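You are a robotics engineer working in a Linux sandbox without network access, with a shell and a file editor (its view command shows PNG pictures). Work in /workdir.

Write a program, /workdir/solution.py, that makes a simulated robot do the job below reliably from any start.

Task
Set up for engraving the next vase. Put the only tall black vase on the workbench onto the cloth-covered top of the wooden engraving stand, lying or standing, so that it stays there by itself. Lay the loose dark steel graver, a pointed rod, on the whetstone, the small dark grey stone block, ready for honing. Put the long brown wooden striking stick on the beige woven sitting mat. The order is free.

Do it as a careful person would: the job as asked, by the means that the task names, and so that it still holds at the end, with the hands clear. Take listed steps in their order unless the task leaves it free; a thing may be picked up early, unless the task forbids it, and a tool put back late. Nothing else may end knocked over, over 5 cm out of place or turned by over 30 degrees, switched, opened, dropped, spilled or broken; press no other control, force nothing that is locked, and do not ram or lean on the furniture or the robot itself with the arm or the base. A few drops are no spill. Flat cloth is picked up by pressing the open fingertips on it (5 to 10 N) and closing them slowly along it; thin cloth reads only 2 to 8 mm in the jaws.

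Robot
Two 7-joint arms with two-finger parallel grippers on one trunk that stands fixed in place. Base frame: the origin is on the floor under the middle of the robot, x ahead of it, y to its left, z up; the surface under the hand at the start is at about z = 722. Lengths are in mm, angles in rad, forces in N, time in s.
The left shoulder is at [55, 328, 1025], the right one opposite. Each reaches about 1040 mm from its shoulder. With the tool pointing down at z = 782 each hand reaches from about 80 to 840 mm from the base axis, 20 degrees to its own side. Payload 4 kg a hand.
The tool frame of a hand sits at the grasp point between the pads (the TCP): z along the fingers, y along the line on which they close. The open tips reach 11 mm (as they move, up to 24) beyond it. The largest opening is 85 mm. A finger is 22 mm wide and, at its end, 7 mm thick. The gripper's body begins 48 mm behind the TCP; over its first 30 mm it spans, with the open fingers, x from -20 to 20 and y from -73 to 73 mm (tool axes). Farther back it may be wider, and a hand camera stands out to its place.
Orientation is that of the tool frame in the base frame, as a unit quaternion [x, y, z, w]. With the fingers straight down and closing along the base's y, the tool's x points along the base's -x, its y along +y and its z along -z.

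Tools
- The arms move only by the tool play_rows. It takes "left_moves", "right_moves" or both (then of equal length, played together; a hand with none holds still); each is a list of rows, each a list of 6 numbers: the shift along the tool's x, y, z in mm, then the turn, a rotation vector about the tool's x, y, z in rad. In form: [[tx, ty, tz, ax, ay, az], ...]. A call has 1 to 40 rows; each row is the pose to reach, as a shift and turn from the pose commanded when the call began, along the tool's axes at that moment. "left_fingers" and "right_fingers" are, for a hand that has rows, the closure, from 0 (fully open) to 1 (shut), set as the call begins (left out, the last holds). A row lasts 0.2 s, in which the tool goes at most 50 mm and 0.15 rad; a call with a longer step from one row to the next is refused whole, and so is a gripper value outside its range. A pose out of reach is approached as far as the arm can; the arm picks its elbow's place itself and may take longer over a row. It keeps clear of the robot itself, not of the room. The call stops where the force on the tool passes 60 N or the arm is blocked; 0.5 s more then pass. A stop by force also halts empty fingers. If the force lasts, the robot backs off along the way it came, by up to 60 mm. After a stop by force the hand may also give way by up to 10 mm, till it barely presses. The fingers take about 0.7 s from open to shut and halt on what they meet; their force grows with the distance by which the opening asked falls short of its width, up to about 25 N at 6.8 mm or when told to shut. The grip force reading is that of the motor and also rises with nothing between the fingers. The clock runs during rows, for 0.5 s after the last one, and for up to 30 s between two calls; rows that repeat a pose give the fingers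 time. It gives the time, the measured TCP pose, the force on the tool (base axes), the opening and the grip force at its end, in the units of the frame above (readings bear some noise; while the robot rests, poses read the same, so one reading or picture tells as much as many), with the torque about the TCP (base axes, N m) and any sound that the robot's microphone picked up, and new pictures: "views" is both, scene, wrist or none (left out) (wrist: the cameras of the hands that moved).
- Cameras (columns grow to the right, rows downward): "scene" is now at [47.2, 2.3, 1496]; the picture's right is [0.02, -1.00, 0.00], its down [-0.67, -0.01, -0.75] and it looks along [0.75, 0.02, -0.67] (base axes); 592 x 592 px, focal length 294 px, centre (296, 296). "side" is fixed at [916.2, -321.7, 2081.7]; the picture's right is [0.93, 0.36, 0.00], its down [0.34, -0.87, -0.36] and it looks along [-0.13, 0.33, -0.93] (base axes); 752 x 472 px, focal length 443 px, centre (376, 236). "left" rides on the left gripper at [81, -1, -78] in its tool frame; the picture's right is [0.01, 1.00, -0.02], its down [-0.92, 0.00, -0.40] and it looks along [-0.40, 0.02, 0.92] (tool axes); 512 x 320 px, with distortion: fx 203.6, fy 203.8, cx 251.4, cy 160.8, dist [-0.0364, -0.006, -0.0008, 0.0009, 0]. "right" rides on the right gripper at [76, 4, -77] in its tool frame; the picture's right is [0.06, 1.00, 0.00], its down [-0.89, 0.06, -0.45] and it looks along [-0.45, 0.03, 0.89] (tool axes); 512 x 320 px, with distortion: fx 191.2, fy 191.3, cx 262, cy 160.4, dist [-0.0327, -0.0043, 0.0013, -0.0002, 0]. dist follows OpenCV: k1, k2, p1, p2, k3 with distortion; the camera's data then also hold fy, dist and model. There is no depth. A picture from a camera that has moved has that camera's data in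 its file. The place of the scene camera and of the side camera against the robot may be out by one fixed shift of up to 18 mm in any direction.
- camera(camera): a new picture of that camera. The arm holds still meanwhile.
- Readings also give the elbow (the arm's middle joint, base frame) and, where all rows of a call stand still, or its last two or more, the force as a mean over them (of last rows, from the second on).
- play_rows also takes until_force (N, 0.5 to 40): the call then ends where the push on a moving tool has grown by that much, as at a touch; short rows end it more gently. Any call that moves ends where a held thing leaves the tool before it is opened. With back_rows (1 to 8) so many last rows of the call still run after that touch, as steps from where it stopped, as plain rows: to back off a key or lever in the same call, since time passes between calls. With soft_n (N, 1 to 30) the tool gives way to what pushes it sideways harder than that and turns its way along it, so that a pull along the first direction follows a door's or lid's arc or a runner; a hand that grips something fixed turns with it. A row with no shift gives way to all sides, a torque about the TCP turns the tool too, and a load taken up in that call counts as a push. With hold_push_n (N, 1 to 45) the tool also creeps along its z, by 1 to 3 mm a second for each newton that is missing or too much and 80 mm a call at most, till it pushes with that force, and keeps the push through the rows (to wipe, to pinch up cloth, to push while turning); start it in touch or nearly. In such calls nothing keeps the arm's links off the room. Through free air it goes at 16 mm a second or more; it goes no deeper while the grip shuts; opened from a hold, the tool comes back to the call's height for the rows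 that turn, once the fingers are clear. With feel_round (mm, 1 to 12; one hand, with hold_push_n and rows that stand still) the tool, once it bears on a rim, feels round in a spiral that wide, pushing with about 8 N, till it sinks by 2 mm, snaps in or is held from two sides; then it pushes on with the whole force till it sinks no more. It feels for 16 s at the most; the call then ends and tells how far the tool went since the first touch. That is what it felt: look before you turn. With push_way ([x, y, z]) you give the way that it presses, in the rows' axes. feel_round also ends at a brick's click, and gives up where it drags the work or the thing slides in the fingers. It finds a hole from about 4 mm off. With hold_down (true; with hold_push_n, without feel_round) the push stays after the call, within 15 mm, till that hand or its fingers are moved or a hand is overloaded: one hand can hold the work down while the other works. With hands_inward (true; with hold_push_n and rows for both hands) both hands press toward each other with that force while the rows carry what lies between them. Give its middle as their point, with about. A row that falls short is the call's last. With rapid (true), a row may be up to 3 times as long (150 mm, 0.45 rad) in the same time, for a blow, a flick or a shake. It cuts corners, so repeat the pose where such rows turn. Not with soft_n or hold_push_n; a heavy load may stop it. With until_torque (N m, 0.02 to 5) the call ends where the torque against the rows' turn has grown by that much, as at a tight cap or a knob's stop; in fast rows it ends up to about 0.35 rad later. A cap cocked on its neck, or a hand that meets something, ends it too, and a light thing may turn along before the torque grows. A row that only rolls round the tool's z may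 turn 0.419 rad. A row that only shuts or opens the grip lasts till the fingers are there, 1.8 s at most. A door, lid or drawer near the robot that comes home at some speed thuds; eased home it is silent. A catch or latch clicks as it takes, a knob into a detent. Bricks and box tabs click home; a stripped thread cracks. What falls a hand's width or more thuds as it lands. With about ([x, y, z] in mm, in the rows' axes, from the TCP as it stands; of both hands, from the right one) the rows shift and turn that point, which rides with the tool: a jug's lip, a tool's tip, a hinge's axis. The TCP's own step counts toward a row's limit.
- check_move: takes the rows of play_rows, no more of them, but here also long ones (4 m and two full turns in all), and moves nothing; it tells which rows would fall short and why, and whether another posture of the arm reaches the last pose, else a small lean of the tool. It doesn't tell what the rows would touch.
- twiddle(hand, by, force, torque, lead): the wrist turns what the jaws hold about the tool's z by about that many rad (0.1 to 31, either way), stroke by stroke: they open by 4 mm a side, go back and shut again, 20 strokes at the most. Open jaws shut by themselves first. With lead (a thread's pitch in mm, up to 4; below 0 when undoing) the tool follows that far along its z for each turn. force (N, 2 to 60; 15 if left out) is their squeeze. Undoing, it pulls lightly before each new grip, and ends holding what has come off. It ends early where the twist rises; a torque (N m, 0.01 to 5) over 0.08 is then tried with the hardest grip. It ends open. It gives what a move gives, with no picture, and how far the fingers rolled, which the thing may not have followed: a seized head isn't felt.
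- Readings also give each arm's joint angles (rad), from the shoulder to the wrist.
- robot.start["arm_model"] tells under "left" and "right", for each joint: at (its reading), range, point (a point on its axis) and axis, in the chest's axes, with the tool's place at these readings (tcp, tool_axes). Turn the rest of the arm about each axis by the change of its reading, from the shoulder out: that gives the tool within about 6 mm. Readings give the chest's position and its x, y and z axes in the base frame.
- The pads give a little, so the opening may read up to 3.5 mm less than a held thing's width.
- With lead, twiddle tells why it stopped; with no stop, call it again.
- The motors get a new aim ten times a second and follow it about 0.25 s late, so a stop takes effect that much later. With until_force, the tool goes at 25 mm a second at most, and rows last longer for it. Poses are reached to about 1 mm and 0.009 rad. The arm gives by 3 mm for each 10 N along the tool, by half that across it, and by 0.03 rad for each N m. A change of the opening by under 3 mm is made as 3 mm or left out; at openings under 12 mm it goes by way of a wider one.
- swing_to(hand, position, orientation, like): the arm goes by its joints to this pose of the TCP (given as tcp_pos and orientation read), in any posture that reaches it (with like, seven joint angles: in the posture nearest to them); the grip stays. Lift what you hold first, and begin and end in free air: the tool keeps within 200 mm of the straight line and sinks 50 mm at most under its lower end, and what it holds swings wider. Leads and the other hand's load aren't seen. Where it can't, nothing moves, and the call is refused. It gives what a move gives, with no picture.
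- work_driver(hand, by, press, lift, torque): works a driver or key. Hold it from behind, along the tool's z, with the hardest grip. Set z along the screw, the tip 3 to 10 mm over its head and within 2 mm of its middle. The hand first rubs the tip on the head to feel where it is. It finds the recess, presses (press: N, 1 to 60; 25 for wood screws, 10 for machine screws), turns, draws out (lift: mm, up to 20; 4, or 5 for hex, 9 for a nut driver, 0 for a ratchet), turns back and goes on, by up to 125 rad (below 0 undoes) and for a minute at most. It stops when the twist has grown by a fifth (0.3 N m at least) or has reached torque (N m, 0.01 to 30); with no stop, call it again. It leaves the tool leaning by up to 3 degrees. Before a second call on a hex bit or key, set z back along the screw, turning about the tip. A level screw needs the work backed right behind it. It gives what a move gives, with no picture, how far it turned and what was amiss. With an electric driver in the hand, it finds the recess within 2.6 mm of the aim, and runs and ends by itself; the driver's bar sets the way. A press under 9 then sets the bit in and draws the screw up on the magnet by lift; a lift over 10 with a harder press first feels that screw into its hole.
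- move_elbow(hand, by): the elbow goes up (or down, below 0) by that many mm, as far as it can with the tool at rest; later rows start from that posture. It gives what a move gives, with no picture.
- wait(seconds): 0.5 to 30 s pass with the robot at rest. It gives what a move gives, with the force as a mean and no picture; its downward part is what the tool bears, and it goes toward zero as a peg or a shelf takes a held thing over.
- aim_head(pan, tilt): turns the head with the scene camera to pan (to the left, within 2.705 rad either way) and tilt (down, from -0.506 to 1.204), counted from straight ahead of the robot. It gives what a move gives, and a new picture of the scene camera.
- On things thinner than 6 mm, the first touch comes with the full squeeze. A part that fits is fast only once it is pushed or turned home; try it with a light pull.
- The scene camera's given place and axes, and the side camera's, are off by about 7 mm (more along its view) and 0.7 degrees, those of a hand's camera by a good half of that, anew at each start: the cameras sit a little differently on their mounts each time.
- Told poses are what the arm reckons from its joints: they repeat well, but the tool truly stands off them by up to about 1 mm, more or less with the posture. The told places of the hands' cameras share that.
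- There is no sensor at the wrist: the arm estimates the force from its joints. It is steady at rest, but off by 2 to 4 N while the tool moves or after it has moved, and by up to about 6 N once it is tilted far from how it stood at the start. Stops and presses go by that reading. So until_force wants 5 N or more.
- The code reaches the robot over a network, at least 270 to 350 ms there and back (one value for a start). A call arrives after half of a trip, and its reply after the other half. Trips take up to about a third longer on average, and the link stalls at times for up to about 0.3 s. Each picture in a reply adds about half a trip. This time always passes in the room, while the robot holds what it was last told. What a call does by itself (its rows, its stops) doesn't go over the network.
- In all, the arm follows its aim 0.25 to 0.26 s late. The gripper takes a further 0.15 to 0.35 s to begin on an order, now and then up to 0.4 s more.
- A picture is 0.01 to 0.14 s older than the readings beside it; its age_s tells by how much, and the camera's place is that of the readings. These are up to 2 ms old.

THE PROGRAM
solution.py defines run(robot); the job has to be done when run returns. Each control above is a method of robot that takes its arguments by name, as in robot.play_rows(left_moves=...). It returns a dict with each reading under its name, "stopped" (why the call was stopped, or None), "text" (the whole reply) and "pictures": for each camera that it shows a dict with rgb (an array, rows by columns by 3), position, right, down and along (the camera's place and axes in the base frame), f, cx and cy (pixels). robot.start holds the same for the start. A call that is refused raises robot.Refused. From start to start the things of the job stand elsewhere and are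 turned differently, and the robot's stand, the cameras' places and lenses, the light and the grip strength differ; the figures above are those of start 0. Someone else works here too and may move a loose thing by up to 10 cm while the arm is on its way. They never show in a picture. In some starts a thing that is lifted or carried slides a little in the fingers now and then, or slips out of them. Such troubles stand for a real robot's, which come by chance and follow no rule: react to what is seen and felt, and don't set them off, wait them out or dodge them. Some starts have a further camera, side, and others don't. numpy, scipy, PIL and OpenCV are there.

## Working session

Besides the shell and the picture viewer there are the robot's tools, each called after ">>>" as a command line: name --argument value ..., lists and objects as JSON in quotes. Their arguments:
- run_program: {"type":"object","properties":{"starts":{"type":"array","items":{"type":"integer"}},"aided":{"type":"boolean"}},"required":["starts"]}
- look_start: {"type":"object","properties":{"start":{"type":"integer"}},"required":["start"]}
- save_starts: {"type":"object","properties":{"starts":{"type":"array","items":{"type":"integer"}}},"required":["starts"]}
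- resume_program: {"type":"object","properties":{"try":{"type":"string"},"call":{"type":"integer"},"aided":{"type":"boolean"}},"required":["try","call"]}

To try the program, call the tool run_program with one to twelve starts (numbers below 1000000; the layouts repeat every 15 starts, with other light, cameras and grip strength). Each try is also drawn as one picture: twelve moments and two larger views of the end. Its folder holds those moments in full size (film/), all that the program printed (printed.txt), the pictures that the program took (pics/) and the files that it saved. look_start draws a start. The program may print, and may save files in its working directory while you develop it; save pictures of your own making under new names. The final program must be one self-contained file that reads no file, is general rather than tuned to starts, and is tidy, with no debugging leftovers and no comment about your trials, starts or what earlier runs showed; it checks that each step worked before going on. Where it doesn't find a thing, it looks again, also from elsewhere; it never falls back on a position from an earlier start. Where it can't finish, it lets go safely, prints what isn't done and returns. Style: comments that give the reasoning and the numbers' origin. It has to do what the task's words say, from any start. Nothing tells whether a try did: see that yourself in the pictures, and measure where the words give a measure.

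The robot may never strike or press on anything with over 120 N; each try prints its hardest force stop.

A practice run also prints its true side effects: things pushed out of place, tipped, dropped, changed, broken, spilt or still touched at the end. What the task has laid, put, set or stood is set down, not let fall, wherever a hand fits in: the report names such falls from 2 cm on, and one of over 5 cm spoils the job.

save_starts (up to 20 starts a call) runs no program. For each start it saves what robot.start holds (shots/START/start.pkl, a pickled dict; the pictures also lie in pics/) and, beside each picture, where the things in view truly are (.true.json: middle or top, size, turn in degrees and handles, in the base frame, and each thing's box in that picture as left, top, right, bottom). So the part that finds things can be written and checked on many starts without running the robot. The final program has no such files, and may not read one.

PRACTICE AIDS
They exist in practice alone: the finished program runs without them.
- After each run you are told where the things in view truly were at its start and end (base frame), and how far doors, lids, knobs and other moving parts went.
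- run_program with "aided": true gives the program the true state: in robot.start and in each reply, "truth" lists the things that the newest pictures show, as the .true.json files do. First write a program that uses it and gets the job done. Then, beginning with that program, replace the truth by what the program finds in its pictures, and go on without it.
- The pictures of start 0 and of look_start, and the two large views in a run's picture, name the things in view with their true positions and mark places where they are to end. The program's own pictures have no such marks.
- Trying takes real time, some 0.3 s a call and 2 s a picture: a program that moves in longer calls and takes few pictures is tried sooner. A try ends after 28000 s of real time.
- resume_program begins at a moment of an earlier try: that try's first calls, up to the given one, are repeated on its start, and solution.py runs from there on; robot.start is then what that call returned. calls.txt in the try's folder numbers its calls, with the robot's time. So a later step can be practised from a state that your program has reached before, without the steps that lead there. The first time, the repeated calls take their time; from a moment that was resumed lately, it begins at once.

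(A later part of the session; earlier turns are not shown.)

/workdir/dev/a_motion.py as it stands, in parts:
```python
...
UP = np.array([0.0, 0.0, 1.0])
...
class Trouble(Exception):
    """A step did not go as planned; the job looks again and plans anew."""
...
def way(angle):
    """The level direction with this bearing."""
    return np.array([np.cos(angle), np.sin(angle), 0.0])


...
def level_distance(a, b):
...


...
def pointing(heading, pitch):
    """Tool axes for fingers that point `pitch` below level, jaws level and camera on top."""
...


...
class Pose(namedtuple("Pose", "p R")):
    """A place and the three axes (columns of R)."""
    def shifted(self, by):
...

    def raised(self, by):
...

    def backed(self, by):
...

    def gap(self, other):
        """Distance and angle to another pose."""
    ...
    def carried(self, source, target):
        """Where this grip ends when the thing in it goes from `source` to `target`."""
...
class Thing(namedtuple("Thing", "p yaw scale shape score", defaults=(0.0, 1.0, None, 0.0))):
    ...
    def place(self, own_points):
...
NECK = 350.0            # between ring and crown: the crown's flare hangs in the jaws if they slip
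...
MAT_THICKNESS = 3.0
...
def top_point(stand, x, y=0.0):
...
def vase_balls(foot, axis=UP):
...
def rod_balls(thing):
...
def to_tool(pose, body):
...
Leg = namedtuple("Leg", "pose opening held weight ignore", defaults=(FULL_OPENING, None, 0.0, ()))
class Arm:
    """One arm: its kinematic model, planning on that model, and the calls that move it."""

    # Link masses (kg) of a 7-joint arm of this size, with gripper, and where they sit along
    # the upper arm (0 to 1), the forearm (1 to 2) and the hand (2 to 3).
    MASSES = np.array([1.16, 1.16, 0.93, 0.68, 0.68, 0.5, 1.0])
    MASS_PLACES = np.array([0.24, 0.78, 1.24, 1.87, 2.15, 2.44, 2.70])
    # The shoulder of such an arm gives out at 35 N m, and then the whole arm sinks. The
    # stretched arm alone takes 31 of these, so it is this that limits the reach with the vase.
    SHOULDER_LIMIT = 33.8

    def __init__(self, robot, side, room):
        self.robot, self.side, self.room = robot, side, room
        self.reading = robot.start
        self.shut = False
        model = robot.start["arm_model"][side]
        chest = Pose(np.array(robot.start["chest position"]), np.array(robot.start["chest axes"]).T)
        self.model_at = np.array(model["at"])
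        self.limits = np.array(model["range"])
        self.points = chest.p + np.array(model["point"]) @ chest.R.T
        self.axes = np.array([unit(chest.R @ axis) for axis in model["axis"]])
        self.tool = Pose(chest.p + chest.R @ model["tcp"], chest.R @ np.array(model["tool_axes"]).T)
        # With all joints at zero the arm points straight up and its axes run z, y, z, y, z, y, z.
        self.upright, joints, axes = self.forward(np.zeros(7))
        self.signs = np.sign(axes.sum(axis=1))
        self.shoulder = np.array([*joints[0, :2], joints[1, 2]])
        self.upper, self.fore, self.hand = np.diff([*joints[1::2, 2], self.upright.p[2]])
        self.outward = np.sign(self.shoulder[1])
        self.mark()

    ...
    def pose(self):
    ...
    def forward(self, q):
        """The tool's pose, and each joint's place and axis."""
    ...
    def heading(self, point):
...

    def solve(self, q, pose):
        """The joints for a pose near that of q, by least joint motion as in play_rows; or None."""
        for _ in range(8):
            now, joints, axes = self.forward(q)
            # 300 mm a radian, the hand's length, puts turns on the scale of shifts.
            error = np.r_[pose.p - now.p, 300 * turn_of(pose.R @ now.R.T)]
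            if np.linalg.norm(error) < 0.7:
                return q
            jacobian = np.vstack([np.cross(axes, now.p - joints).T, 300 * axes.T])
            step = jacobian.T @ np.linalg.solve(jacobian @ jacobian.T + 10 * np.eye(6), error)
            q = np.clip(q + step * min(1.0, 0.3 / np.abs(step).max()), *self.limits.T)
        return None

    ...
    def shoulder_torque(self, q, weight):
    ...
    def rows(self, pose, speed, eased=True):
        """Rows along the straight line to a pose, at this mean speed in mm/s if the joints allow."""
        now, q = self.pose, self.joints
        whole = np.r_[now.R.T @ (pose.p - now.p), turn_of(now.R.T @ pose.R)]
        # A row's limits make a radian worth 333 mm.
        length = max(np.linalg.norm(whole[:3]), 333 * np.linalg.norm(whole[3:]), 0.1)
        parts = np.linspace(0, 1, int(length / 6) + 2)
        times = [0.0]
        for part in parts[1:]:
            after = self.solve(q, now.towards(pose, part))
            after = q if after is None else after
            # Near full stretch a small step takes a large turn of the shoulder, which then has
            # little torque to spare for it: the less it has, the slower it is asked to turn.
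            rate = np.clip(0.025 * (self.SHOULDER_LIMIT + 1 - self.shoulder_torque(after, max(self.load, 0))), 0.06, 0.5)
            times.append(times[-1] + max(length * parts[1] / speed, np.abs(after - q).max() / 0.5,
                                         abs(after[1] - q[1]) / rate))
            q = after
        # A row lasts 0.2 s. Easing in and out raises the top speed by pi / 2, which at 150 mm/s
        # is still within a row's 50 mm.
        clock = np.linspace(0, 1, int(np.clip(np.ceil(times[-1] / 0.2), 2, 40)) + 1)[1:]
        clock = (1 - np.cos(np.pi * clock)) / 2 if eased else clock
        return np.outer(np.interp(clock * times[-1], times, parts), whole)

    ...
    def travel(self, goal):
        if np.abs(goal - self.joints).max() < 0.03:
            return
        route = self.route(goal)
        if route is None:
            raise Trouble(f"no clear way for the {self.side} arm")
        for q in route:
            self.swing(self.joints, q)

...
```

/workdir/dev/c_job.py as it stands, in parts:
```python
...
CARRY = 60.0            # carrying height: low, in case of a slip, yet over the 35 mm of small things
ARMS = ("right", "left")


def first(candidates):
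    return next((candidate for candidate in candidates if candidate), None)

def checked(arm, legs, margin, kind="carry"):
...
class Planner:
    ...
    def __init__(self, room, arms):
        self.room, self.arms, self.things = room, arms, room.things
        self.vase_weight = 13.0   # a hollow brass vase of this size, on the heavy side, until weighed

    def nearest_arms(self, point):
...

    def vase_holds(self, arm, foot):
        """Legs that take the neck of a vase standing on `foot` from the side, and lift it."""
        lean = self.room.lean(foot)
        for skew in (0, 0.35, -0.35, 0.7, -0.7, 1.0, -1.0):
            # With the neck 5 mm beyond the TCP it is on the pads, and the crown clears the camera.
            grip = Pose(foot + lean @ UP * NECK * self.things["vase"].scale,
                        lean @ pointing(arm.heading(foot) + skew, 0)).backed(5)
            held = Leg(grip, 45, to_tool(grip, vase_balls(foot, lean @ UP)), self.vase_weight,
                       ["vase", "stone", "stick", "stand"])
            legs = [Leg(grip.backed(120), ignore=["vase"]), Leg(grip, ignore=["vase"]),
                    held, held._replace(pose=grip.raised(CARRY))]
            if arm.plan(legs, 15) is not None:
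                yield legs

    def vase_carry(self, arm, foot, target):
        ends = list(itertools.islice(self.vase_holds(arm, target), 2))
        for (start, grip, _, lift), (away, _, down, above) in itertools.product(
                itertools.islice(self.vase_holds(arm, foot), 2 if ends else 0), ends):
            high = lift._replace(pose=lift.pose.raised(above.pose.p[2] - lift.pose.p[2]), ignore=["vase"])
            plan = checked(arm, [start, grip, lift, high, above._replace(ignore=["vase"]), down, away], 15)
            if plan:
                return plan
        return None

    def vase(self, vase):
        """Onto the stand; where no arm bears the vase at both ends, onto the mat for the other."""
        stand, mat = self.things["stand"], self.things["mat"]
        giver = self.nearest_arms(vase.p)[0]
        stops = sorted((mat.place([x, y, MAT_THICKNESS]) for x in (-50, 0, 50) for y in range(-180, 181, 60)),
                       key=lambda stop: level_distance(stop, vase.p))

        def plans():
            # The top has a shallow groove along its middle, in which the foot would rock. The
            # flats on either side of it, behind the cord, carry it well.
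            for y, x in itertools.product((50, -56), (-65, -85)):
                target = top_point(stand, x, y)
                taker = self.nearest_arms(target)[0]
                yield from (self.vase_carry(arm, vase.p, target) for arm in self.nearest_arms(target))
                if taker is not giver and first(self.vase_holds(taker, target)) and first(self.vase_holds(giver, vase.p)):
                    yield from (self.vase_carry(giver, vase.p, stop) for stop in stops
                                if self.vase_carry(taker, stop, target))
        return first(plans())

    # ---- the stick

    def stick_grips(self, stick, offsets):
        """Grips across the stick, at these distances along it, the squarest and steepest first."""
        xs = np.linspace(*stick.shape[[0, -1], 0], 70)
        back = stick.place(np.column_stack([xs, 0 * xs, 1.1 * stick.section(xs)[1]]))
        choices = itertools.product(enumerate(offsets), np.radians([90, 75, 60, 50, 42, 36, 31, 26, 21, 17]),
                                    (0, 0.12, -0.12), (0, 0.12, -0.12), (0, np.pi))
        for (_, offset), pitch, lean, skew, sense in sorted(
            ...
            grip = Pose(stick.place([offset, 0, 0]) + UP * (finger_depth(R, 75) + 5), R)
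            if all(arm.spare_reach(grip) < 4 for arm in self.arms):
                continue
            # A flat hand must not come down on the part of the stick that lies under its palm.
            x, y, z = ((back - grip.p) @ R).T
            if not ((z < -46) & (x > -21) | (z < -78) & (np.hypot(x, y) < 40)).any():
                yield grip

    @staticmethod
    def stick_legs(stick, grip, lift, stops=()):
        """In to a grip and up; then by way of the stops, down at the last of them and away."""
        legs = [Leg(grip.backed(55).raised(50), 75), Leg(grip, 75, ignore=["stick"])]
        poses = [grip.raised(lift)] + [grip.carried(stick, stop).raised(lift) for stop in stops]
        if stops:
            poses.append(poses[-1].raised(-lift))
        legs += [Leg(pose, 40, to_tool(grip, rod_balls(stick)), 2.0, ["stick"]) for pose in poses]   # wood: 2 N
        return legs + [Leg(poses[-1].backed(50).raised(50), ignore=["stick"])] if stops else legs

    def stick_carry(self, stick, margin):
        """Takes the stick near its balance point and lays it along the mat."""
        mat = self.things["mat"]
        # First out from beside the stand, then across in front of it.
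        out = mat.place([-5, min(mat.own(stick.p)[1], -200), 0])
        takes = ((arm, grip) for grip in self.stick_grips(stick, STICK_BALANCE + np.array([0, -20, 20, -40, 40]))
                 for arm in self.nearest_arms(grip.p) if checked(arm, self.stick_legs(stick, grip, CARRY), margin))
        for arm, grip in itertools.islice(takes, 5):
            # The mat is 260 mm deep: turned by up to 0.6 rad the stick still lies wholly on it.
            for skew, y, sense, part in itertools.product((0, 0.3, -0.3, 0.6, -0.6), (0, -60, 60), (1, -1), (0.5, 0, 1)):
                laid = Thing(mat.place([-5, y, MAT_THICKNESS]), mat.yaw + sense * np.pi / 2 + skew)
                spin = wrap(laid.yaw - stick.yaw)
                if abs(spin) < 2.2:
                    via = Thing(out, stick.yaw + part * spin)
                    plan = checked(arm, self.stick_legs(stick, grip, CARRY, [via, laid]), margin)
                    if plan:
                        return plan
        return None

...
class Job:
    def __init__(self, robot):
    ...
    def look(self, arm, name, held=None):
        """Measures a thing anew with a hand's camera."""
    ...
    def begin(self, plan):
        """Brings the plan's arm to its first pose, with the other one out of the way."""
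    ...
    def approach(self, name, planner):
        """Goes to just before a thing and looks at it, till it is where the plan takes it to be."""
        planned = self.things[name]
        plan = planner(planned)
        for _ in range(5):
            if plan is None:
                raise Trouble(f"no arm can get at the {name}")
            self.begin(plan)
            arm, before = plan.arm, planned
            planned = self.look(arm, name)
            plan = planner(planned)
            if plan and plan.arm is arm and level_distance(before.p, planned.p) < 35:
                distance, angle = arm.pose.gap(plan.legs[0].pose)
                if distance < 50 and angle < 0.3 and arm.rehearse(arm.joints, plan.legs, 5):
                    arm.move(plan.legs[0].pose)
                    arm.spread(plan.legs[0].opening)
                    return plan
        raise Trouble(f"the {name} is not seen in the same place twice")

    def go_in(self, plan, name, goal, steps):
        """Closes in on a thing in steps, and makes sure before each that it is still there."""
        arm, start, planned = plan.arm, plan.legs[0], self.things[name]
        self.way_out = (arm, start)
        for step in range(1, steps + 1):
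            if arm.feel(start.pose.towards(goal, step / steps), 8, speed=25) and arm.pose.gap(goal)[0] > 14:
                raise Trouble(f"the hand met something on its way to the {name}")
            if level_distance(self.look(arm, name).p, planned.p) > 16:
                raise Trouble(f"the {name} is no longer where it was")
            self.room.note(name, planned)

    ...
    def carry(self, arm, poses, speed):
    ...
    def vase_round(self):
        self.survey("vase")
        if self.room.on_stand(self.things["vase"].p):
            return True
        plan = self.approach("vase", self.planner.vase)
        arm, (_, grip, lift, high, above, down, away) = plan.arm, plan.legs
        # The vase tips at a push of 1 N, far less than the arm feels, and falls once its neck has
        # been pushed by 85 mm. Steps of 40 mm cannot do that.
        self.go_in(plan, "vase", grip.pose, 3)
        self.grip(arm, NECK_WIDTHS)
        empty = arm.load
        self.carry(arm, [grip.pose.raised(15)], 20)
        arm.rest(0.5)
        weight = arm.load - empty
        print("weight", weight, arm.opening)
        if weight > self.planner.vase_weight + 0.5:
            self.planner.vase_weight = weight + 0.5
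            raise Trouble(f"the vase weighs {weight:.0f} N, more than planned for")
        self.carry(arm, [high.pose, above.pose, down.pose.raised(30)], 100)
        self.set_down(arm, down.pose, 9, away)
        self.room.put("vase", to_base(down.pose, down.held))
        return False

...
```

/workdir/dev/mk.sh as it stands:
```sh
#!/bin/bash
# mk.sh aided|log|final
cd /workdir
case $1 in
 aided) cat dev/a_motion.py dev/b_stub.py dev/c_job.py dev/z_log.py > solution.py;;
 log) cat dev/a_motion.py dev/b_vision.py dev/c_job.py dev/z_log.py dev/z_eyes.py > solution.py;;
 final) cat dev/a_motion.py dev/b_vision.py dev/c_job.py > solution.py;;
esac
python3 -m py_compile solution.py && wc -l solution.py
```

```bash
cd /workdir
python3 - <<'EOF'
p='/workdir/dev/a_motion.py';s=open(p).read()
old=s[s.index("    # The shoulder of such an arm gives out"):s.index("    def __init__(self, robot, side")]
new='''    # The shoulder of such an arm cannot rise against more than 33 N m. The stretched arm alone
    # takes 31 of these, so it is this that limits the reach with something in the hand.
    SHOULDER_LIMIT = 32.5

'''
s=s.replace(old,new)
s=s.replace("rate = np.clip(0.025 * (self.SHOULDER_LIMIT + 1 - self.shoulder_torque(after, max(self.load, 0))), 0.06, 0.5)\n","spare = self.SHOULDER_LIMIT - self.shoulder_torque(after, max(self.load, 2))\n            rate = np.clip(0.04 + 0.025 * spare, 0.04, 0.5)\n")
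s=s.replace("if np.abs(goal - self.joints).max() < 0.03:","if np.abs(goal - self.joints).max() < 0.1 and self.pose.gap(self.forward(goal)[0])[0] < 3:")
open(p,'w').write(s)
p='/workdir/dev/c_job.py';s=open(p).read()
old=s[s.index("    @staticmethod\n    def stick_legs"):s.index("    def stick_carry")]
new='''    def stick_legs(self, arm, stick, grip, lift, stops=()):
        """In to a grip and up; then by way of the stops, down at the last of them and away."""
        held = Leg(grip, 40, to_tool(grip, rod_balls(stick)), STICK_WEIGHT, ["stick"])
        slid = grip.shifted(arm.drawn_in(grip.p, STICK_REACH)).raised(3)
        legs = [Leg(grip.backed(55).raised(50), 75), Leg(grip, 75, ignore=["stick"]),
                held._replace(pose=slid, weight=0)]
        poses = [slid.raised(lift)] + [grip.carried(stick, stop).raised(lift) for stop in stops]
        legs += [held._replace(pose=pose) for pose in poses]
        if stops:
            end = poses[-1].raised(-lift)
            legs += [held._replace(pose=end), Leg(end.backed(50).raised(50), ignore=["stick"])]
        return legs

'''
s=s.replace(old,new).replace("self.stick_legs(stick,","self.stick_legs(arm, stick,")
s=s.replace("    def stick_legs(self, arm,","    @staticmethod\n    def stick_legs(arm,")
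s=s.replace('''ARMS = ("right", "left")
''','''ARMS = ("right", "left")
STICK_WEIGHT = 2.3      # 330 cm3 of hardwood
# From how far the shoulder can lift these things; farther off they are first slid in to there.
STICK_REACH, VASE_REACH = 880.0, 850.0
''')
old=s[s.index("        planned = self.things[name]\n        plan = planner"):s.index("    def go_in")]
new='''        plan = planner(self.things[name])
        for _ in range(5):
            if plan is None:
                raise Trouble(f"no arm can get at the {name}")
            self.begin(plan)
            arm, expected = plan.arm, self.things[name]
            seen = self.look(arm, name)
            plan = planner(seen)
            if (plan and plan.arm is arm and level_distance(expected.p, seen.p) < 35
                    and arm.pose.gap(plan.legs[0].pose)[0] < 70):
                self.begin(plan)
                return plan
        raise Trouble(f"the {name} is not seen in the same place twice")

'''
s=s.replace(old,new)
# far vase
s=s.replace('''            legs = [Leg(grip.backed(120), ignore=["vase"]), Leg(grip, ignore=["vase"]),
                    held, held._replace(pose=grip.raised(CARRY))]
''','''            slid = grip.shifted(arm.drawn_in(grip.p, reach))
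            legs = [Leg(grip.backed(120), ignore=["vase"]), Leg(grip, ignore=["vase"]),
                    held._replace(pose=slid, weight=0), held._replace(pose=slid.raised(CARRY))]
''')
s=s.replace("def vase_holds(self, arm, foot):","def vase_holds(self, arm, foot, reach=np.inf):")
old=s[s.index("    def vase_carry"):s.index("    def vase(self")]
new='''    def vase_carry(self, arm, foot, target, reach=np.inf):
        ends = list(itertools.islice(self.vase_holds(arm, target), 2))
        starts = itertools.islice(self.vase_holds(arm, foot, reach), 2 if ends else 0)
        for (start, grip, slid, lift), (away, _, down, above) in itertools.product(starts, ends):
            high = lift._replace(pose=lift.pose.raised(above.pose.p[2] - lift.pose.p[2]), ignore=["vase"])
            plan = checked(arm, [start, grip, slid, lift, high, above._replace(ignore=["vase"]),
                                 above._replace(pose=down.pose), away], 15)
            if plan:
                return plan
        return None

'''
s=s.replace(old,new)
s=s.replace('''                if taker is not giver and first(self.vase_holds(taker, target)) and first(self.vase_holds(giver, vase.p)):
                    yield from (self.vase_carry(giver, vase.p, stop) for stop in stops
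''','''                if first(self.vase_holds(taker, target)) and first(self.vase_holds(giver, vase.p, VASE_REACH)):
                    yield from (self.vase_carry(giver, vase.p, stop, VASE_REACH) for stop in stops
''')
s=s.replace('''                       key=lambda stop: level_distance(stop, vase.p))
''','''                       key=lambda stop: level_distance(stop, vase.p))
        stops = [stop for stop in stops if level_distance(stop, vase.p) > 50]
''')
s=s.replace("self.vase_weight = 13.0","self.vase_weight = 11.5")
s=s.replace("arm, (_, grip, lift, high, above, down, away) = plan.arm","arm, (_, grip, slid, _, high, above, down, away) = plan.arm").replace("self.carry(arm, [grip.pose.raised(15)], 20)","self.carry(arm, [grip.pose.raised(8), slid.pose.raised(15)], 20)")
open(p,'w').write(s)
EOF
python3 - <<'EOF'
p='/workdir/dev/a_motion.py';s=open(p).read()
s=s.replace('''    def solve(self, q, pose):''','''    def drawn_in(self, point, reach):
        """The level shift that brings a point to within this distance of the shoulder."""
        return -way(self.heading(point)) * max(0.0, level_distance(point, self.shoulder) - reach)

    def solve(self, q, pose):''')
open(p,'w').write(s)
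EOF
timeout 500 python3 dev/fake.py | cut -c1-140; dev/mk.sh aided
```

```text
0 vase: right carry pitch -0 end [ 647.  -31. 1075.] route 1 0.9s | stick: left rake pitch 29 end [879.  12. 773.] route 2 4.7s | graver: ri
1 vase: right carry pitch -0 end [ 679.  -93. 1081.] route 1 1.2s | stick: right rake pitch 45 end [ 893. -137.  785.] route 1 0.3s | graver
2 vase: right carry pitch -0 end [ 634.    0. 1066.] route 1 1.1s | stick: left draw pitch 36 end [775. -17. 746.] route 2 4.6s | graver: ri
3 vase: right carry pitch -0 end [ 666.  -40. 1080.] route 1 0.8s | stick: right carry pitch 36 end [616.  87. 763.] route 1 0.2s | graver: 
4 vase: right carry pitch -0 end [ 659.  -52. 1063.] route 1 0.8s | stick: right rake pitch 29 end [ 843. -197.  765.] route 1 0.3s | graver
5 vase: right carry pitch -0 end [ 884. -170. 1405.] route 1 16.8s | stick: right carry pitch 36 end [ 629. -183.  754.] route 1 0.1s | grav
6 vase: right carry pitch -0 end [ 697.   31. 1065.] route 1 0.8s | stick: right draw pitch 31 end [754. -62. 739.] route 1 0.2s | graver: r
7 vase: right carry pitch -0 end [ 707.   44. 1080.] route 1 0.8s | stick: right carry pitch 31 end [639. 213. 762.] route 1 0.1s | graver: 
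8 vase: right carry pitch -0 end [ 672.  120. 1074.] route 1 0.8s | stick: left carry pitch 36 end [621. 289. 757.] route 2 1.2s | graver: r
9 vase: right carry pitch -0 end [ 665.  218. 1082.] route 1 1.1s | stick: left rake pitch 36 end [917. 273. 784.] route 2 2.0s | graver: ri
10 vase: right carry pitch -0 end [ 662.  101. 1067.] route 1 1.1s | stick: right draw pitch 21 end [749.  27. 738.] route 1 0.2s | graver: 
11 vase: right carry pitch -0 end [ 668.  -29. 1074.] route 1 0.8s | stick: right rake pitch 36 end [ 842. -139.  774.] route 1 0.3s | grave
12 vase: right carry pitch -0 end [ 874.  -64. 1395.] route 1 0.9s | stick: right rake pitch 45 end [ 859. -400.  772.] route 1 0.3s | grave
13 vase: right carry pitch -0 end [ 675.   91. 1079.] route 1 0.9s | stick: left carry pitch 50 end [604. 280. 759.] route 2 1.0s | graver: 
14 vase: right carry pitch -0 end [ 675.  -98. 1079.] route 1 1.3s | stick: right rake pitch 17 end [ 995. -131.  777.] route 1 1.5s | grave
1103 solution.py
```

```bash
cd /workdir && python3 - <<'EOF'
p='/workdir/dev/c_job.py';s=open(p).read()
old=s[s.index("    def vase_holds"):s.index("    # ---- the stick")]
new='''    def vase_holds(self, arm, foot, sliding=False):
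        """Legs that take the neck of a vase standing on `foot` from the side, and lift it."""
        lean = self.room.lean(foot)
        for skew in (0, 0.35, -0.35, 0.7, -0.7, 1.0, -1.0):
            # With the neck 5 mm beyond the TCP it is on the pads, and the crown clears the camera.
            grip = Pose(foot + lean @ UP * NECK * self.things["vase"].scale,
                        lean @ pointing(arm.heading(foot) + skew, 0)).backed(5)
            held = Leg(grip, 45, to_tool(grip, vase_balls(foot, lean @ UP)), self.vase_weight,
                       ["vase", "stone", "stick", "stand"])
            slid = held._replace(pose=grip.shifted(arm.drawn_in(foot, VASE_REACH)), weight=0) if sliding else held
            legs = [Leg(grip.backed(120), ignore=["vase"]), Leg(grip, ignore=["vase"]),
                    slid, held._replace(pose=slid.pose.raised(CARRY))]
            if arm.plan(legs, 15) is not None:
                yield legs

    def vase_carry(self, arm, foot, target, sliding=False):
        ends = list(itertools.islice(self.vase_holds(arm, target), 2))
        starts = itertools.islice(self.vase_holds(arm, foot, sliding), 2 if ends else 0)
        for (start, grip, slid, lift), (away, _, down, above) in itertools.product(starts, ends):
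            high = lift._replace(pose=lift.pose.raised(above.pose.p[2] - lift.pose.p[2]), ignore=["vase"])
            plan = checked(arm, [start, grip, slid, lift, high, above._replace(ignore=["vase"]), down, away], 15)
            if plan:
                return plan
        return None

    def vase(self, vase):
        """Onto the stand; where no arm bears the vase at both ends, onto the mat for a new grip."""
        stand, mat, giver = self.things["stand"], self.things["mat"], self.nearest_arms(vase.p)[0]
        # The top has a shallow groove along its middle, in which the foot would rock. The flats
        # on either side of it, behind the cord, carry it well.
        targets = [top_point(stand, x, y) for y in (50, -56) for x in (-65, -85)]
        stops = [mat.place([x, y, MAT_THICKNESS]) for x in (-50, 0, 50) for y in range(-180, 181, 60)]
        stops = [stop for stop in stops if level_distance(stop, vase.p) > 50]
        stops.sort(key=lambda stop: level_distance(stop, vase.p))

        def plans():
            for target in targets:
                yield from (self.vase_carry(arm, vase.p, target) for arm in self.nearest_arms(target))
            for target in targets:
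                taker = self.nearest_arms(target)[0]
                if first(self.vase_holds(taker, target)) and first(self.vase_holds(giver, vase.p, sliding=True)):
                    yield from (self.vase_carry(giver, vase.p, stop, sliding=True) for stop in stops
                                if self.vase_carry(taker, stop, target))
        return first(plans())

'''
s=s.replace(old,new)
open(p,'w').write(s)
EOF
timeout 500 python3 dev/fake.py | cut -c1-70 | sed -n '6p;10p'; dev/mk.sh aided
```

```text
5 vase: right carry pitch -0 end [ 884. -170. 1405.] route 1 1.6s | st
9 vase: right carry pitch -0 end [ 665.  218. 1082.] route 1 2.1s | st
1102 solution.py
```

>>> run_program --starts '[23,24,25,26,27,28,14,33,35,37]' --aided true

```text
start 23: the program ran to its end; ended at 244 s after 84 calls; force stops 0; side effects: none; picture: runs/011_start23/film.png
truly, at the start (base frame, mm): plain vase middle [833.0, -167.0, 924.0], turned -56.0 degrees; engraving stand top [979.0, 376.0, 1059.0], turned -90.0 degrees; graver middle [252.0, -101.0, 727.0], turned -90.0 degrees; whetstone middle [673.0, -108.0, 732.0], turned 155.0 degrees; striking stick middle [1019.0, 108.0, 737.0], turned 156.0 degrees; sitting mat middle [626.0, 303.0, 723.0], its own corners [[505.0, 581.0, 723.0], [492.0, 26.0, 723.0], [753.0, 48.0, 723.0], [758.0, 560.0, 723.0]], 100% lying open
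truly, at the end (base frame, mm): plain vase middle [891.0, 425.0, 1256.0], turned -27.0 degrees; engraving stand top [979.0, 376.0, 1059.0], turned -90.0 degrees; graver middle [252.0, -101.0, 727.0], turned -90.0 degrees; whetstone middle [673.0, -108.0, 732.0], turned 155.0 degrees; striking stick middle [618.0, 301.0, 739.0], turned -83.0 degrees; sitting mat middle [626.0, 303.0, 723.0], its own corners [[505.0, 581.0, 723.0], [492.0, 26.0, 723.0], [753.0, 48.0, 723.0], [758.0, 560.0, 723.0]], 100% lying open; holding cord middle [860.0, 384.0, 907.0]; earphone case middle [574.0, -8.0, 732.0], turned -101.0 degrees; earphone case lid middle [599.0, -13.0, 733.0], turned to -0.0 degrees (shut 0.0, open 100.0); foil scrap middle [763.0, -58.0, 723.0], its own corners [[776.0, -35.0, 723.0], [739.0, -69.0, 724.0], [750.0, -81.0, 722.0], [787.0, -47.0, 722.0]], 100% lying open; engraving stand middle [916.0, 433.0, 897.0], turned -90.0 degrees; fringed cloth middle [912.0, 382.0, 1053.0], its own corners [[687.0, 455.0, 1012.0], [715.0, 291.0, 1025.0], [1122.0, 282.0, 1074.0], [1119.0, 525.0, 1071.0]], 100% lying open
truly, parts that move: earphone case lid turns from 0 (shut) to 100 (open) degrees: -0 at the start, -0 to 28 on the way, -0 at the end; earphone case lid turns from 0 (shut) to 100 (open) degrees: 28 at the start, 28 to 28 on the way, 28 at the end; earphone case lid turns from 0 (shut) to 100 (open) degrees: -0 at the start, -0 to -0 on the way, -0 at the end; dividers leg turns from 2 (shut) to 80 (open) degrees: 52 at the start, 52 to 52 on the way, 52 at the end
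weight 9.0 44.6
weight 9.5 44.9
stick plan left carry [-102.  -17.   36.]
TROUBLE no clear way for the left arm
TROUBLE no clear way for the left arm
TROUBLE no clear way for the left arm
TROUBLE no clear way for the left arm
TROUBLE no clear way for the left arm
TROUBLE no clear way for the left arm
TROUBLE no clear way for the left arm
TROUBLE no clear way for the left arm
TROUBLE no clear way for the left arm
Traceback (most recent call last):
  File "solution.py", line 1099, in run
    try: _run(Spy(robot))
         ~~~~^^^^^^^^^^^^
  File "solution.py", line 1062, in run
    Job(robot).run()
    ~~~~~~~~~~~~~~^^
  File "solution.py", line 1058, in run
    self.park()
    ~~~~~~~~~^^
  File "solution.py", line 832, in park
    arm.park()
    ~~~~~~~~^^
  File "solution.py", line 529, in park
    self.travel(next(self.postures(pose)))
    ~~~~~~~~~~~^^^^^^^^^^^^^^^^^^^^^^^^^^^
  File "solution.py", line 520, in travel
    raise Trouble(f"no clear way for the {self.side} arm")
<run_path>.Trouble: no clear way for the left arm

cpu 9

start 24: the program ran to its end; ended at 312 s after 122 calls; force stops 0; side effects: none; picture: runs/011_start24/film.png
truly, at the start (base frame, mm): plain vase middle [862.0, -47.0, 932.0], turned -49.0 degrees; engraving stand top [938.0, 511.0, 1067.0], turned -83.0 degrees; graver middle [397.0, -6.0, 734.0], turned -107.0 degrees; whetstone middle [724.0, -71.0, 739.0], turned 109.0 degrees; striking stick middle [1030.0, 284.0, 745.0], turned -22.0 degrees; sitting mat middle [597.0, 394.0, 731.0], its own corners [[442.0, 654.0, 731.0], [499.0, 102.0, 731.0], [755.0, 156.0, 731.0], [696.0, 665.0, 731.0]], 100% lying open; felt pad middle [499.0, -511.0, 740.0]
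truly, at the end (base frame, mm): plain vase middle [819.0, 545.0, 1261.0], turned -38.0 degrees; engraving stand top [938.0, 511.0, 1067.0], turned -83.0 degrees; graver middle [727.0, -80.0, 753.0], turned -71.0 degrees; whetstone middle [724.0, -71.0, 739.0], turned 109.0 degrees; striking stick middle [596.0, 393.0, 747.0], turned -84.0 degrees; sitting mat middle [597.0, 394.0, 731.0], its own corners [[442.0, 654.0, 731.0], [499.0, 102.0, 731.0], [755.0, 156.0, 731.0], [696.0, 665.0, 731.0]], 100% lying open
truly, parts that move: earphone case lid turns from 0 (shut) to 100 (open) degrees: -0 at the start, -0 to 28 on the way, -0 at the end; dividers leg turns from 2 (shut) to 80 (open) degrees: 52 at the start, 52 to 52 on the way, 52 at the end; earphone case lid turns from 0 (shut) to 100 (open) degrees: 28 at the start, 28 to 28 on the way, 28 at the end; earphone case lid turns from 0 (shut) to 100 (open) degrees: -0 at the start, -0 to -0 on the way, -0 at the end; earphone case ring turns from 0 (shut) to 75 (open) degrees: -0 at the start, -0 to -0 on the way, -0 at the end; earphone case ring turns from 0 (shut) to 75 (open) degrees: -0 at the start, -0 to -0 on the way, -0 at the end
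weight 9.399999999999999 45.1
weight 8.8 44.3
stick plan left rake [ 30. -19.  51.]
stick plan left carry [ 6.  5. 39.]
cpu 9

start 25: the program ran to its end; ended at 355 s after 132 calls; force stops 0; side effects: none; picture: runs/011_start25/film.png
truly, at the start (base frame, mm): plain vase middle [852.0, -170.0, 917.0], turned -51.0 degrees; engraving stand top [944.0, 385.0, 1052.0], turned -85.0 degrees; graver middle [331.0, 58.0, 720.0], turned 178.0 degrees; whetstone middle [681.0, -140.0, 724.0], turned 118.0 degrees; striking stick middle [1037.0, 116.0, 730.0], turned -138.0 degrees; sitting mat middle [600.0, 279.0, 716.0], its own corners [[453.0, 544.0, 716.0], [494.0, -10.0, 716.0], [751.0, 36.0, 716.0], [708.0, 547.0, 716.0]], 100% lying open
truly, at the end (base frame, mm): plain vase middle [855.0, 426.0, 1249.0], turned -19.0 degrees; engraving stand top [944.0, 385.0, 1052.0], turned -85.0 degrees; graver middle [676.0, -129.0, 736.0], turned 116.0 degrees; whetstone middle [680.0, -140.0, 724.0], turned 117.0 degrees; striking stick middle [601.0, 219.0, 732.0], turned -85.0 degrees; sitting mat middle [600.0, 279.0, 716.0], its own corners [[453.0, 544.0, 716.0], [494.0, -10.0, 716.0], [751.0, 37.0, 716.0], [708.0, 547.0, 716.0]], 100% lying open
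truly, parts that move: earphone case lid turns from 0 (shut) to 100 (open) degrees: -0 at the start, -0 to 28 on the way, 28 at the end; earphone case lid turns from 0 (shut) to 100 (open) degrees: 28 at the start, 28 to 28 on the way, 28 at the end; earphone case lid turns from 0 (shut) to 100 (open) degrees: -0 at the start, -0 to -0 on the way, -0 at the end; dividers leg turns from 2 (shut) to 80 (open) degrees: 52 at the start, 52 to 52 on the way, 52 at the end; earphone case ring turns from 0 (shut) to 75 (open) degrees: -0 at the start, -0 to -0 on the way, -0 at the end
weight 9.8 44.8
weight 8.4 44.1
stick plan right draw [-205.   33.   28.]
stick plan left carry [-14.  -0.  36.]
cpu 9

start 26: the program ran to its end; ended at 331 s after 128 calls; force stops 0; side effects: none; picture: runs/011_start26/film.png
truly, at the start (base frame, mm): plain vase middle [816.0, -322.0, 924.0], turned -59.0 degrees; engraving stand top [986.0, 214.0, 1059.0], turned -93.0 degrees; graver middle [372.0, 87.0, 726.0], turned 13.0 degrees; whetstone middle [638.0, -299.0, 731.0], turned -83.0 degrees; striking stick middle [1018.0, -96.0, 737.0], turned -66.0 degrees; sitting mat middle [630.0, 157.0, 722.0], its own corners [[522.0, 441.0, 723.0], [484.0, -113.0, 723.0], [745.0, -104.0, 723.0], [774.0, 408.0, 723.0]], 100% lying open; earphone case lid middle [537.0, -347.0, 737.0], turned to 28.0 degrees (shut 0.0, open 100.0); earphone case middle [530.0, -323.0, 732.0], turned -165.0 degrees
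truly, at the end (base frame, mm): plain vase middle [903.0, 266.0, 1256.0], turned 14.0 degrees; engraving stand top [986.0, 214.0, 1059.0], turned -93.0 degrees; graver middle [635.0, -286.0, 744.0], turned 97.0 degrees; whetstone middle [638.0, -298.0, 731.0], turned -84.0 degrees; striking stick middle [625.0, 160.0, 739.0], turned 87.0 degrees; sitting mat middle [630.0, 158.0, 722.0], its own corners [[522.0, 441.0, 723.0], [483.0, -112.0, 723.0], [745.0, -103.0, 723.0], [774.0, 408.0, 723.0]], 100% lying open
truly, parts that move: earphone case lid turns from 0 (shut) to 100 (open) degrees: 28 at the start, -0 to 28 on the way, 28 at the end; dividers leg turns from 2 (shut) to 80 (open) degrees: 52 at the start, 52 to 52 on the way, 52 at the end; earphone case lid turns from 0 (shut) to 100 (open) degrees: 28 at the start, 28 to 28 on the way, 28 at the end; earphone case lid turns from 0 (shut) to 100 (open) degrees: -0 at the start, -0 to -0 on the way, -0 at the end; earphone case ring turns from 0 (shut) to 75 (open) degrees: -0 at the start, -0 to -0 on the way, -0 at the end
weight 8.7 44.8
weight 8.9 44.8
stick plan right rake [113.  -8.  52.]
stick plan right carry [-10.   2.  36.]
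cpu 8

start 27: the program ran to its end; ended at 248 s after 88 calls; force stops 0; side effects: none; picture: runs/011_start27/film.png
truly, at the start (base frame, mm): plain vase middle [793.0, -652.0, 916.0], turned -60.0 degrees; engraving stand top [974.0, -119.0, 1051.0], turned -94.0 degrees; graver middle [308.0, -272.0, 718.0], turned 153.0 degrees; whetstone middle [428.0, -575.0, 723.0], turned 61.0 degrees; striking stick middle [1028.0, -405.0, 728.0], turned 50.0 degrees; sitting mat middle [617.0, -169.0, 715.0], its own corners [[514.0, 116.0, 715.0], [465.0, -437.0, 715.0], [727.0, -432.0, 715.0], [766.0, 79.0, 715.0]], 100% lying open
truly, at the end (base frame, mm): plain vase middle [894.0, -64.0, 1248.0], turned -35.0 degrees; engraving stand top [974.0, -119.0, 1051.0], turned -94.0 degrees; graver middle [308.0, -272.0, 718.0], turned 153.0 degrees; whetstone middle [428.0, -575.0, 723.0], turned 61.0 degrees; striking stick middle [612.0, -170.0, 730.0], turned -94.0 degrees; sitting mat middle [617.0, -169.0, 715.0], its own corners [[514.0, 116.0, 715.0], [465.0, -437.0, 715.0], [727.0, -432.0, 715.0], [766.0, 79.0, 715.0]], 100% lying open; holding cord middle [858.0, -102.0, 896.0]; engraving stand middle [915.0, -58.0, 889.0], turned -94.0 degrees; earphone case middle [660.0, -497.0, 724.0], turned -148.0 degrees; fringed cloth middle [908.0, -109.0, 1044.0], its own corners [[688.0, -22.0, 1003.0], [705.0, -188.0, 1017.0], [1111.0, -223.0, 1066.0], [1124.0, 20.0, 1062.0]], 100% lying open; earphone case lid middle [674.0, -519.0, 725.0], turned to -0.0 degrees (shut 0.0, open 100.0); foil scrap middle [731.0, -538.0, 714.0], its own corners [[745.0, -517.0, 715.0], [706.0, -548.0, 715.0], [716.0, -560.0, 713.0], [755.0, -529.0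, 713.0]], 100% lying open
truly, parts that move: earphone case lid turns from 0 (shut) to 100 (open) degrees: 28 at the start, 28 to 28 on the way, 28 at the end; earphone case lid turns from 0 (shut) to 100 (open) degrees: -0 at the start, -0 to -0 on the way, -0 at the end; earphone case lid turns from 0 (shut) to 100 (open) degrees: 28 at the start, -0 to 28 on the way, -0 at the end; dividers leg turns from 2 (shut) to 80 (open) degrees: 52 at the start, 52 to 52 on the way, 52 at the end
weight 8.6 44.5
stick plan right rake [84. 16. 51.]
TROUBLE the stick is no longer where it was
stick plan right rake [114.  18.  53.]
stick plan right carry [-3. -5. 31.]
TROUBLE no clear way for the right arm
TROUBLE no clear way for the right arm
TROUBLE no clear way for the right arm
TROUBLE no clear way for the right arm
TROUBLE no clear way for the right arm
TROUBLE no clear way for the right arm
TROUBLE no clear way for the right arm
TROUBLE no clear way for the right arm
Traceback (most recent call last):
  File "solution.py", line 1099, in run
    try: _run(Spy(robot))
         ~~~~^^^^^^^^^^^^
  File "solution.py", line 1062, in run
    Job(robot).run()
    ~~~~~~~~~~~~~~^^
  File "solution.py", line 1058, in run
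    self.park()
    ~~~~~~~~~^^
  File "solution.py", line 832, in park
    arm.park()
    ~~~~~~~~^^
  File "solution.py", line 529, in park
    self.travel(next(self.postures(pose)))
    ~~~~~~~~~~~^^^^^^^^^^^^^^^^^^^^^^^^^^^
  File "solution.py", line 520, in travel
    raise Trouble(f"no clear way for the {self.side} arm")
<run_path>.Trouble: no clear way for the right arm

cpu 16

start 28: the program ran to its end; ended at 296 s after 112 calls; force stops 0; side effects: none; picture: runs/011_start28/film.png
truly, at the start (base frame, mm): plain vase middle [869.0, -178.0, 930.0], turned -50.0 degrees; engraving stand top [953.0, 379.0, 1065.0], turned -84.0 degrees; graver middle [380.0, 62.0, 732.0], turned 115.0 degrees; whetstone middle [700.0, -207.0, 736.0], turned 29.0 degrees; striking stick middle [905.0, 91.0, 744.0], turned 7.0 degrees; sitting mat middle [610.0, 267.0, 728.0], its own corners [[459.0, 530.0, 728.0], [508.0, -23.0, 728.0], [765.0, 27.0, 728.0], [713.0, 537.0, 728.0]], 100% lying open
truly, at the end (base frame, mm): plain vase middle [866.0, 415.0, 1262.0], turned -19.0 degrees; engraving stand top [953.0, 379.0, 1065.0], turned -84.0 degrees; graver middle [710.0, -202.0, 748.0], turned 29.0 degrees; whetstone middle [699.0, -207.0, 736.0], turned 30.0 degrees; striking stick middle [606.0, 265.0, 746.0], turned 96.0 degrees; sitting mat middle [610.0, 267.0, 728.0], its own corners [[459.0, 530.0, 728.0], [508.0, -23.0, 728.0], [765.0, 27.0, 728.0], [713.0, 537.0, 728.0]], 100% lying open
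truly, parts that move: earphone case lid turns from 0 (shut) to 100 (open) degrees: -0 at the start, -0 to 28 on the way, 28 at the end; earphone case lid turns from 0 (shut) to 100 (open) degrees: 28 at the start, 28 to 28 on the way, 28 at the end; earphone case lid turns from 0 (shut) to 100 (open) degrees: -0 at the start, -0 to -0 on the way, -0 at the end; dividers leg turns from 2 (shut) to 80 (open) degrees: 52 at the start, 52 to 52 on the way, 52 at the end; earphone case ring turns from 0 (shut) to 75 (open) degrees: -0 at the start, -0 to -0 on the way, -0 at the end
weight 7.6 45.2
weight 8.100000000000001 43.9
stick plan left carry [-4. -4. 35.]
cpu 6

start 14: the program ran to its end; ended at 409 s after 154 calls; force stops 0; side effects: none; picture: runs/011_start14/film.png
truly, at the start (base frame, mm): plain vase middle [812.0, -398.0, 929.0], turned -61.0 degrees; engraving stand top [1002.0, 132.0, 1064.0], turned -95.0 degrees; graver middle [449.0, -43.0, 732.0], turned -108.0 degrees; whetstone middle [660.0, -330.0, 736.0], turned 117.0 degrees; striking stick middle [1085.0, -165.0, 743.0], turned -76.0 degrees; sitting mat middle [644.0, 89.0, 728.0], its own corners [[547.0, 376.0, 728.0], [488.0, -177.0, 728.0], [750.0, -177.0, 728.0], [797.0, 334.0, 728.0]], 100% lying open; earphone case middle [527.0, -388.0, 738.0], turned -167.0 degrees; earphone case lid middle [533.0, -412.0, 742.0], turned to 28.0 degrees (shut 0.0, open 100.0)
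truly, at the end (base frame, mm): plain vase middle [905.0, 189.0, 1260.0], turned 10.0 degrees; engraving stand top [1002.0, 132.0, 1064.0], turned -95.0 degrees; graver middle [663.0, -339.0, 748.0], turned -63.0 degrees; whetstone middle [661.0, -332.0, 736.0], turned 117.0 degrees; striking stick middle [634.0, 29.0, 749.0], turned -95.0 degrees; sitting mat middle [644.0, 89.0, 728.0], its own corners [[547.0, 376.0, 728.0], [488.0, -176.0, 728.0], [750.0, -176.0, 728.0], [797.0, 334.0, 728.0]], 100% lying open
truly, parts that move: earphone case lid turns from 0 (shut) to 100 (open) degrees: 28 at the start, -0 to 28 on the way, 28 at the end; dividers leg turns from 2 (shut) to 80 (open) degrees: 52 at the start, 52 to 52 on the way, 52 at the end; earphone case lid turns from 0 (shut) to 100 (open) degrees: -0 at the start, -0 to -0 on the way, -0 at the end; earphone case lid turns from 0 (shut) to 100 (open) degrees: 28 at the start, 28 to 28 on the way, 28 at the end
weight 9.4 44.1
weight 9.6 44.7
stick plan right rake [51. 23. 45.]
stick plan right rake [-113.   -8.   61.]
stick plan right draw [-119.   13.   37.]
stick plan right carry [-14.  -0.  33.]
cpu 12

start 33: the program ran to its end; ended at 313 s after 118 calls; force stops 0; side effects: none; picture: runs/011_start33/film.png
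truly, at the start (base frame, mm): plain vase middle [823.0, -329.0, 930.0], turned -57.0 degrees; engraving stand top [975.0, 212.0, 1065.0], turned -91.0 degrees; graver middle [374.0, 58.0, 733.0], turned -133.0 degrees; whetstone middle [665.0, -273.0, 738.0], turned -147.0 degrees; striking stick middle [1010.0, -87.0, 744.0], turned -128.0 degrees; sitting mat middle [622.0, 144.0, 729.0], its own corners [[504.0, 424.0, 729.0], [484.0, -131.0, 729.0], [746.0, -113.0, 729.0], [758.0, 399.0, 729.0]], 100% lying open; earphone case lid middle [546.0, -365.0, 745.0], turned to 28.0 degrees (shut 0.0, open 100.0); earphone case middle [538.0, -339.0, 739.0], turned -163.0 degrees
truly, at the end (base frame, mm): plain vase middle [890.0, 262.0, 1262.0], turned 16.0 degrees; engraving stand top [975.0, 212.0, 1065.0], turned -91.0 degrees; graver middle [655.0, -277.0, 751.0], turned -148.0 degrees; whetstone middle [666.0, -272.0, 738.0], turned -148.0 degrees; striking stick middle [620.0, 145.0, 747.0], turned -93.0 degrees; sitting mat middle [622.0, 144.0, 729.0], its own corners [[504.0, 423.0, 729.0], [484.0, -131.0, 729.0], [746.0, -113.0, 729.0], [758.0, 399.0, 729.0]], 100% lying open
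truly, parts that move: earphone case lid turns from 0 (shut) to 100 (open) degrees: 28 at the start, -0 to 28 on the way, -0 at the end; earphone case lid turns from 0 (shut) to 100 (open) degrees: -0 at the start, -0 to -0 on the way, -0 at the end; earphone case lid turns from 0 (shut) to 100 (open) degrees: 28 at the start, 28 to 28 on the way, 28 at the end; dividers leg turns from 2 (shut) to 80 (open) degrees: 52 at the start, 52 to 52 on the way, 52 at the end; earphone case ring turns from 0 (shut) to 75 (open) degrees: -0 at the start, -0 to -0 on the way, -0 at the end; earphone case ring turns from 0 (shut) to 75 (open) degrees: -0 at the start, -0 to -0 on the way, -0 at the end; earphone case ring turns from 0 (shut) to 75 (open) degrees: -0 at the start, -0 to -0 on the way, -0 at the end
weight 11.299999999999999 44.9
weight 9.2 44.9
stick plan right carry [-94.  34.  34.]
cpu 6

start 35: the program ran to its end; ended at 238 s after 89 calls; force stops 0; side effects: none; picture: runs/011_start35/film.png
truly, at the start (base frame, mm): plain vase middle [825.0, -655.0, 926.0], turned -58.0 degrees; engraving stand top [989.0, -117.0, 1061.0], turned -92.0 degrees; graver middle [467.0, -517.0, 729.0], turned -91.0 degrees; whetstone middle [706.0, -617.0, 733.0], turned -85.0 degrees; striking stick middle [1023.0, -443.0, 740.0], turned -21.0 degrees; sitting mat middle [634.0, -177.0, 725.0], its own corners [[523.0, 105.0, 725.0], [491.0, -450.0, 725.0], [753.0, -437.0, 725.0], [776.0, 75.0, 725.0]], 100% lying open
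truly, at the end (base frame, mm): plain vase middle [892.0, -174.0, 1257.0], turned -25.0 degrees; engraving stand top [989.0, -117.0, 1061.0], turned -92.0 degrees; graver middle [707.0, -629.0, 745.0], turned -86.0 degrees; whetstone middle [706.0, -617.0, 733.0], turned -85.0 degrees; striking stick middle [630.0, -177.0, 742.0], turned 88.0 degrees; sitting mat middle [634.0, -177.0, 725.0], its own corners [[523.0, 105.0, 725.0], [491.0, -449.0, 725.0], [753.0, -437.0, 725.0], [776.0, 75.0, 725.0]], 100% lying open
truly, parts that move: earphone case lid turns from 0 (shut) to 100 (open) degrees: 27.9 at the start, 27.9 to 27.9 on the way, 27.9 at the end; earphone case lid turns from 0 (shut) to 100 (open) degrees: -0 at the start, -0 to -0 on the way, -0 at the end; earphone case lid turns from 0 (shut) to 100 (open) degrees: 27.9 at the start, -0 to 27.9 on the way, -0 at the end; dividers leg turns from 2 (shut) to 80 (open) degrees: 52 at the start, 52 to 52 on the way, 52 at the end; earphone case ring turns from 0 (shut) to 75 (open) degrees: -0.2 at the start, -0.2 to -0.2 on the way, -0.2 at the end; earphone case ring turns from 0 (shut) to 75 (open) degrees: -0.1 at the start, -0.1 to -0.1 on the way, -0.1 at the end; earphone case ring turns from 0 (shut) to 75 (open) degrees: -0.1 at the start, -0.1 to -0.1 on the way, -0.1 at the end
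weight 9.6 45.1
stick plan right carry [85. 20. 30.]
cpu 4

start 37: the program ran to its end; ended at 322 s after 121 calls; force stops 0; side effects: none; picture: runs/011_start37/film.png
truly, at the start (base frame, mm): plain vase middle [900.0, -226.0, 930.0], turned -50.0 degrees; engraving stand top [986.0, 331.0, 1065.0], turned -84.0 degrees; graver middle [386.0, 61.0, 732.0], turned -126.0 degrees; whetstone middle [707.0, -248.0, 737.0], turned 6.0 degrees; striking stick middle [977.0, -16.0, 744.0], turned 42.0 degrees; sitting mat middle [643.0, 220.0, 729.0], its own corners [[493.0, 483.0, 729.0], [540.0, -70.0, 729.0], [797.0, -20.0, 729.0], [747.0, 490.0, 729.0]], 100% lying open
truly, at the end (base frame, mm): plain vase middle [893.0, 371.0, 1261.0], turned 2.0 degrees; engraving stand top [986.0, 331.0, 1065.0], turned -84.0 degrees; graver middle [696.0, -249.0, 751.0], turned -174.0 degrees; whetstone middle [707.0, -248.0, 737.0], turned 5.0 degrees; striking stick middle [641.0, 230.0, 746.0], turned 96.0 degrees; sitting mat middle [643.0, 220.0, 729.0], its own corners [[493.0, 483.0, 729.0], [540.0, -70.0, 729.0], [797.0, -20.0, 729.0], [747.0, 490.0, 729.0]], 100% lying open
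truly, parts that move: earphone case lid turns from 0 (shut) to 100 (open) degrees: -0 at the start, -0 to -0 on the way, -0 at the end; earphone case lid turns from 0 (shut) to 100 (open) degrees: 28 at the start, 28 to 28 on the way, 28 at the end; earphone case lid turns from 0 (shut) to 100 (open) degrees: 28 at the start, -0 to 28 on the way, -0 at the end; dividers leg turns from 2 (shut) to 80 (open) degrees: 52 at the start, 52 to 52 on the way, 52 at the end; earphone case ring turns from 0 (shut) to 75 (open) degrees: -0 at the start, -0 to -0 on the way, -0 at the end; earphone case ring turns from 0 (shut) to 75 (open) degrees: -0 at the start, -0.1 to -0 on the way, -0.1 at the end; earphone case ring turns from 0 (shut) to 75 (open) degrees: -0 at the start, -0 to -0 on the way, -0 at the end; earphone case lid turns from 0 (shut) to 100 (open) degrees: 28 at the start, 28 to 28 on the way, 28 at the end
weight 7.6 44.8
weight 9.6 44.0
stick plan right carry [ 79. -31.  33.]
cpu 6
```

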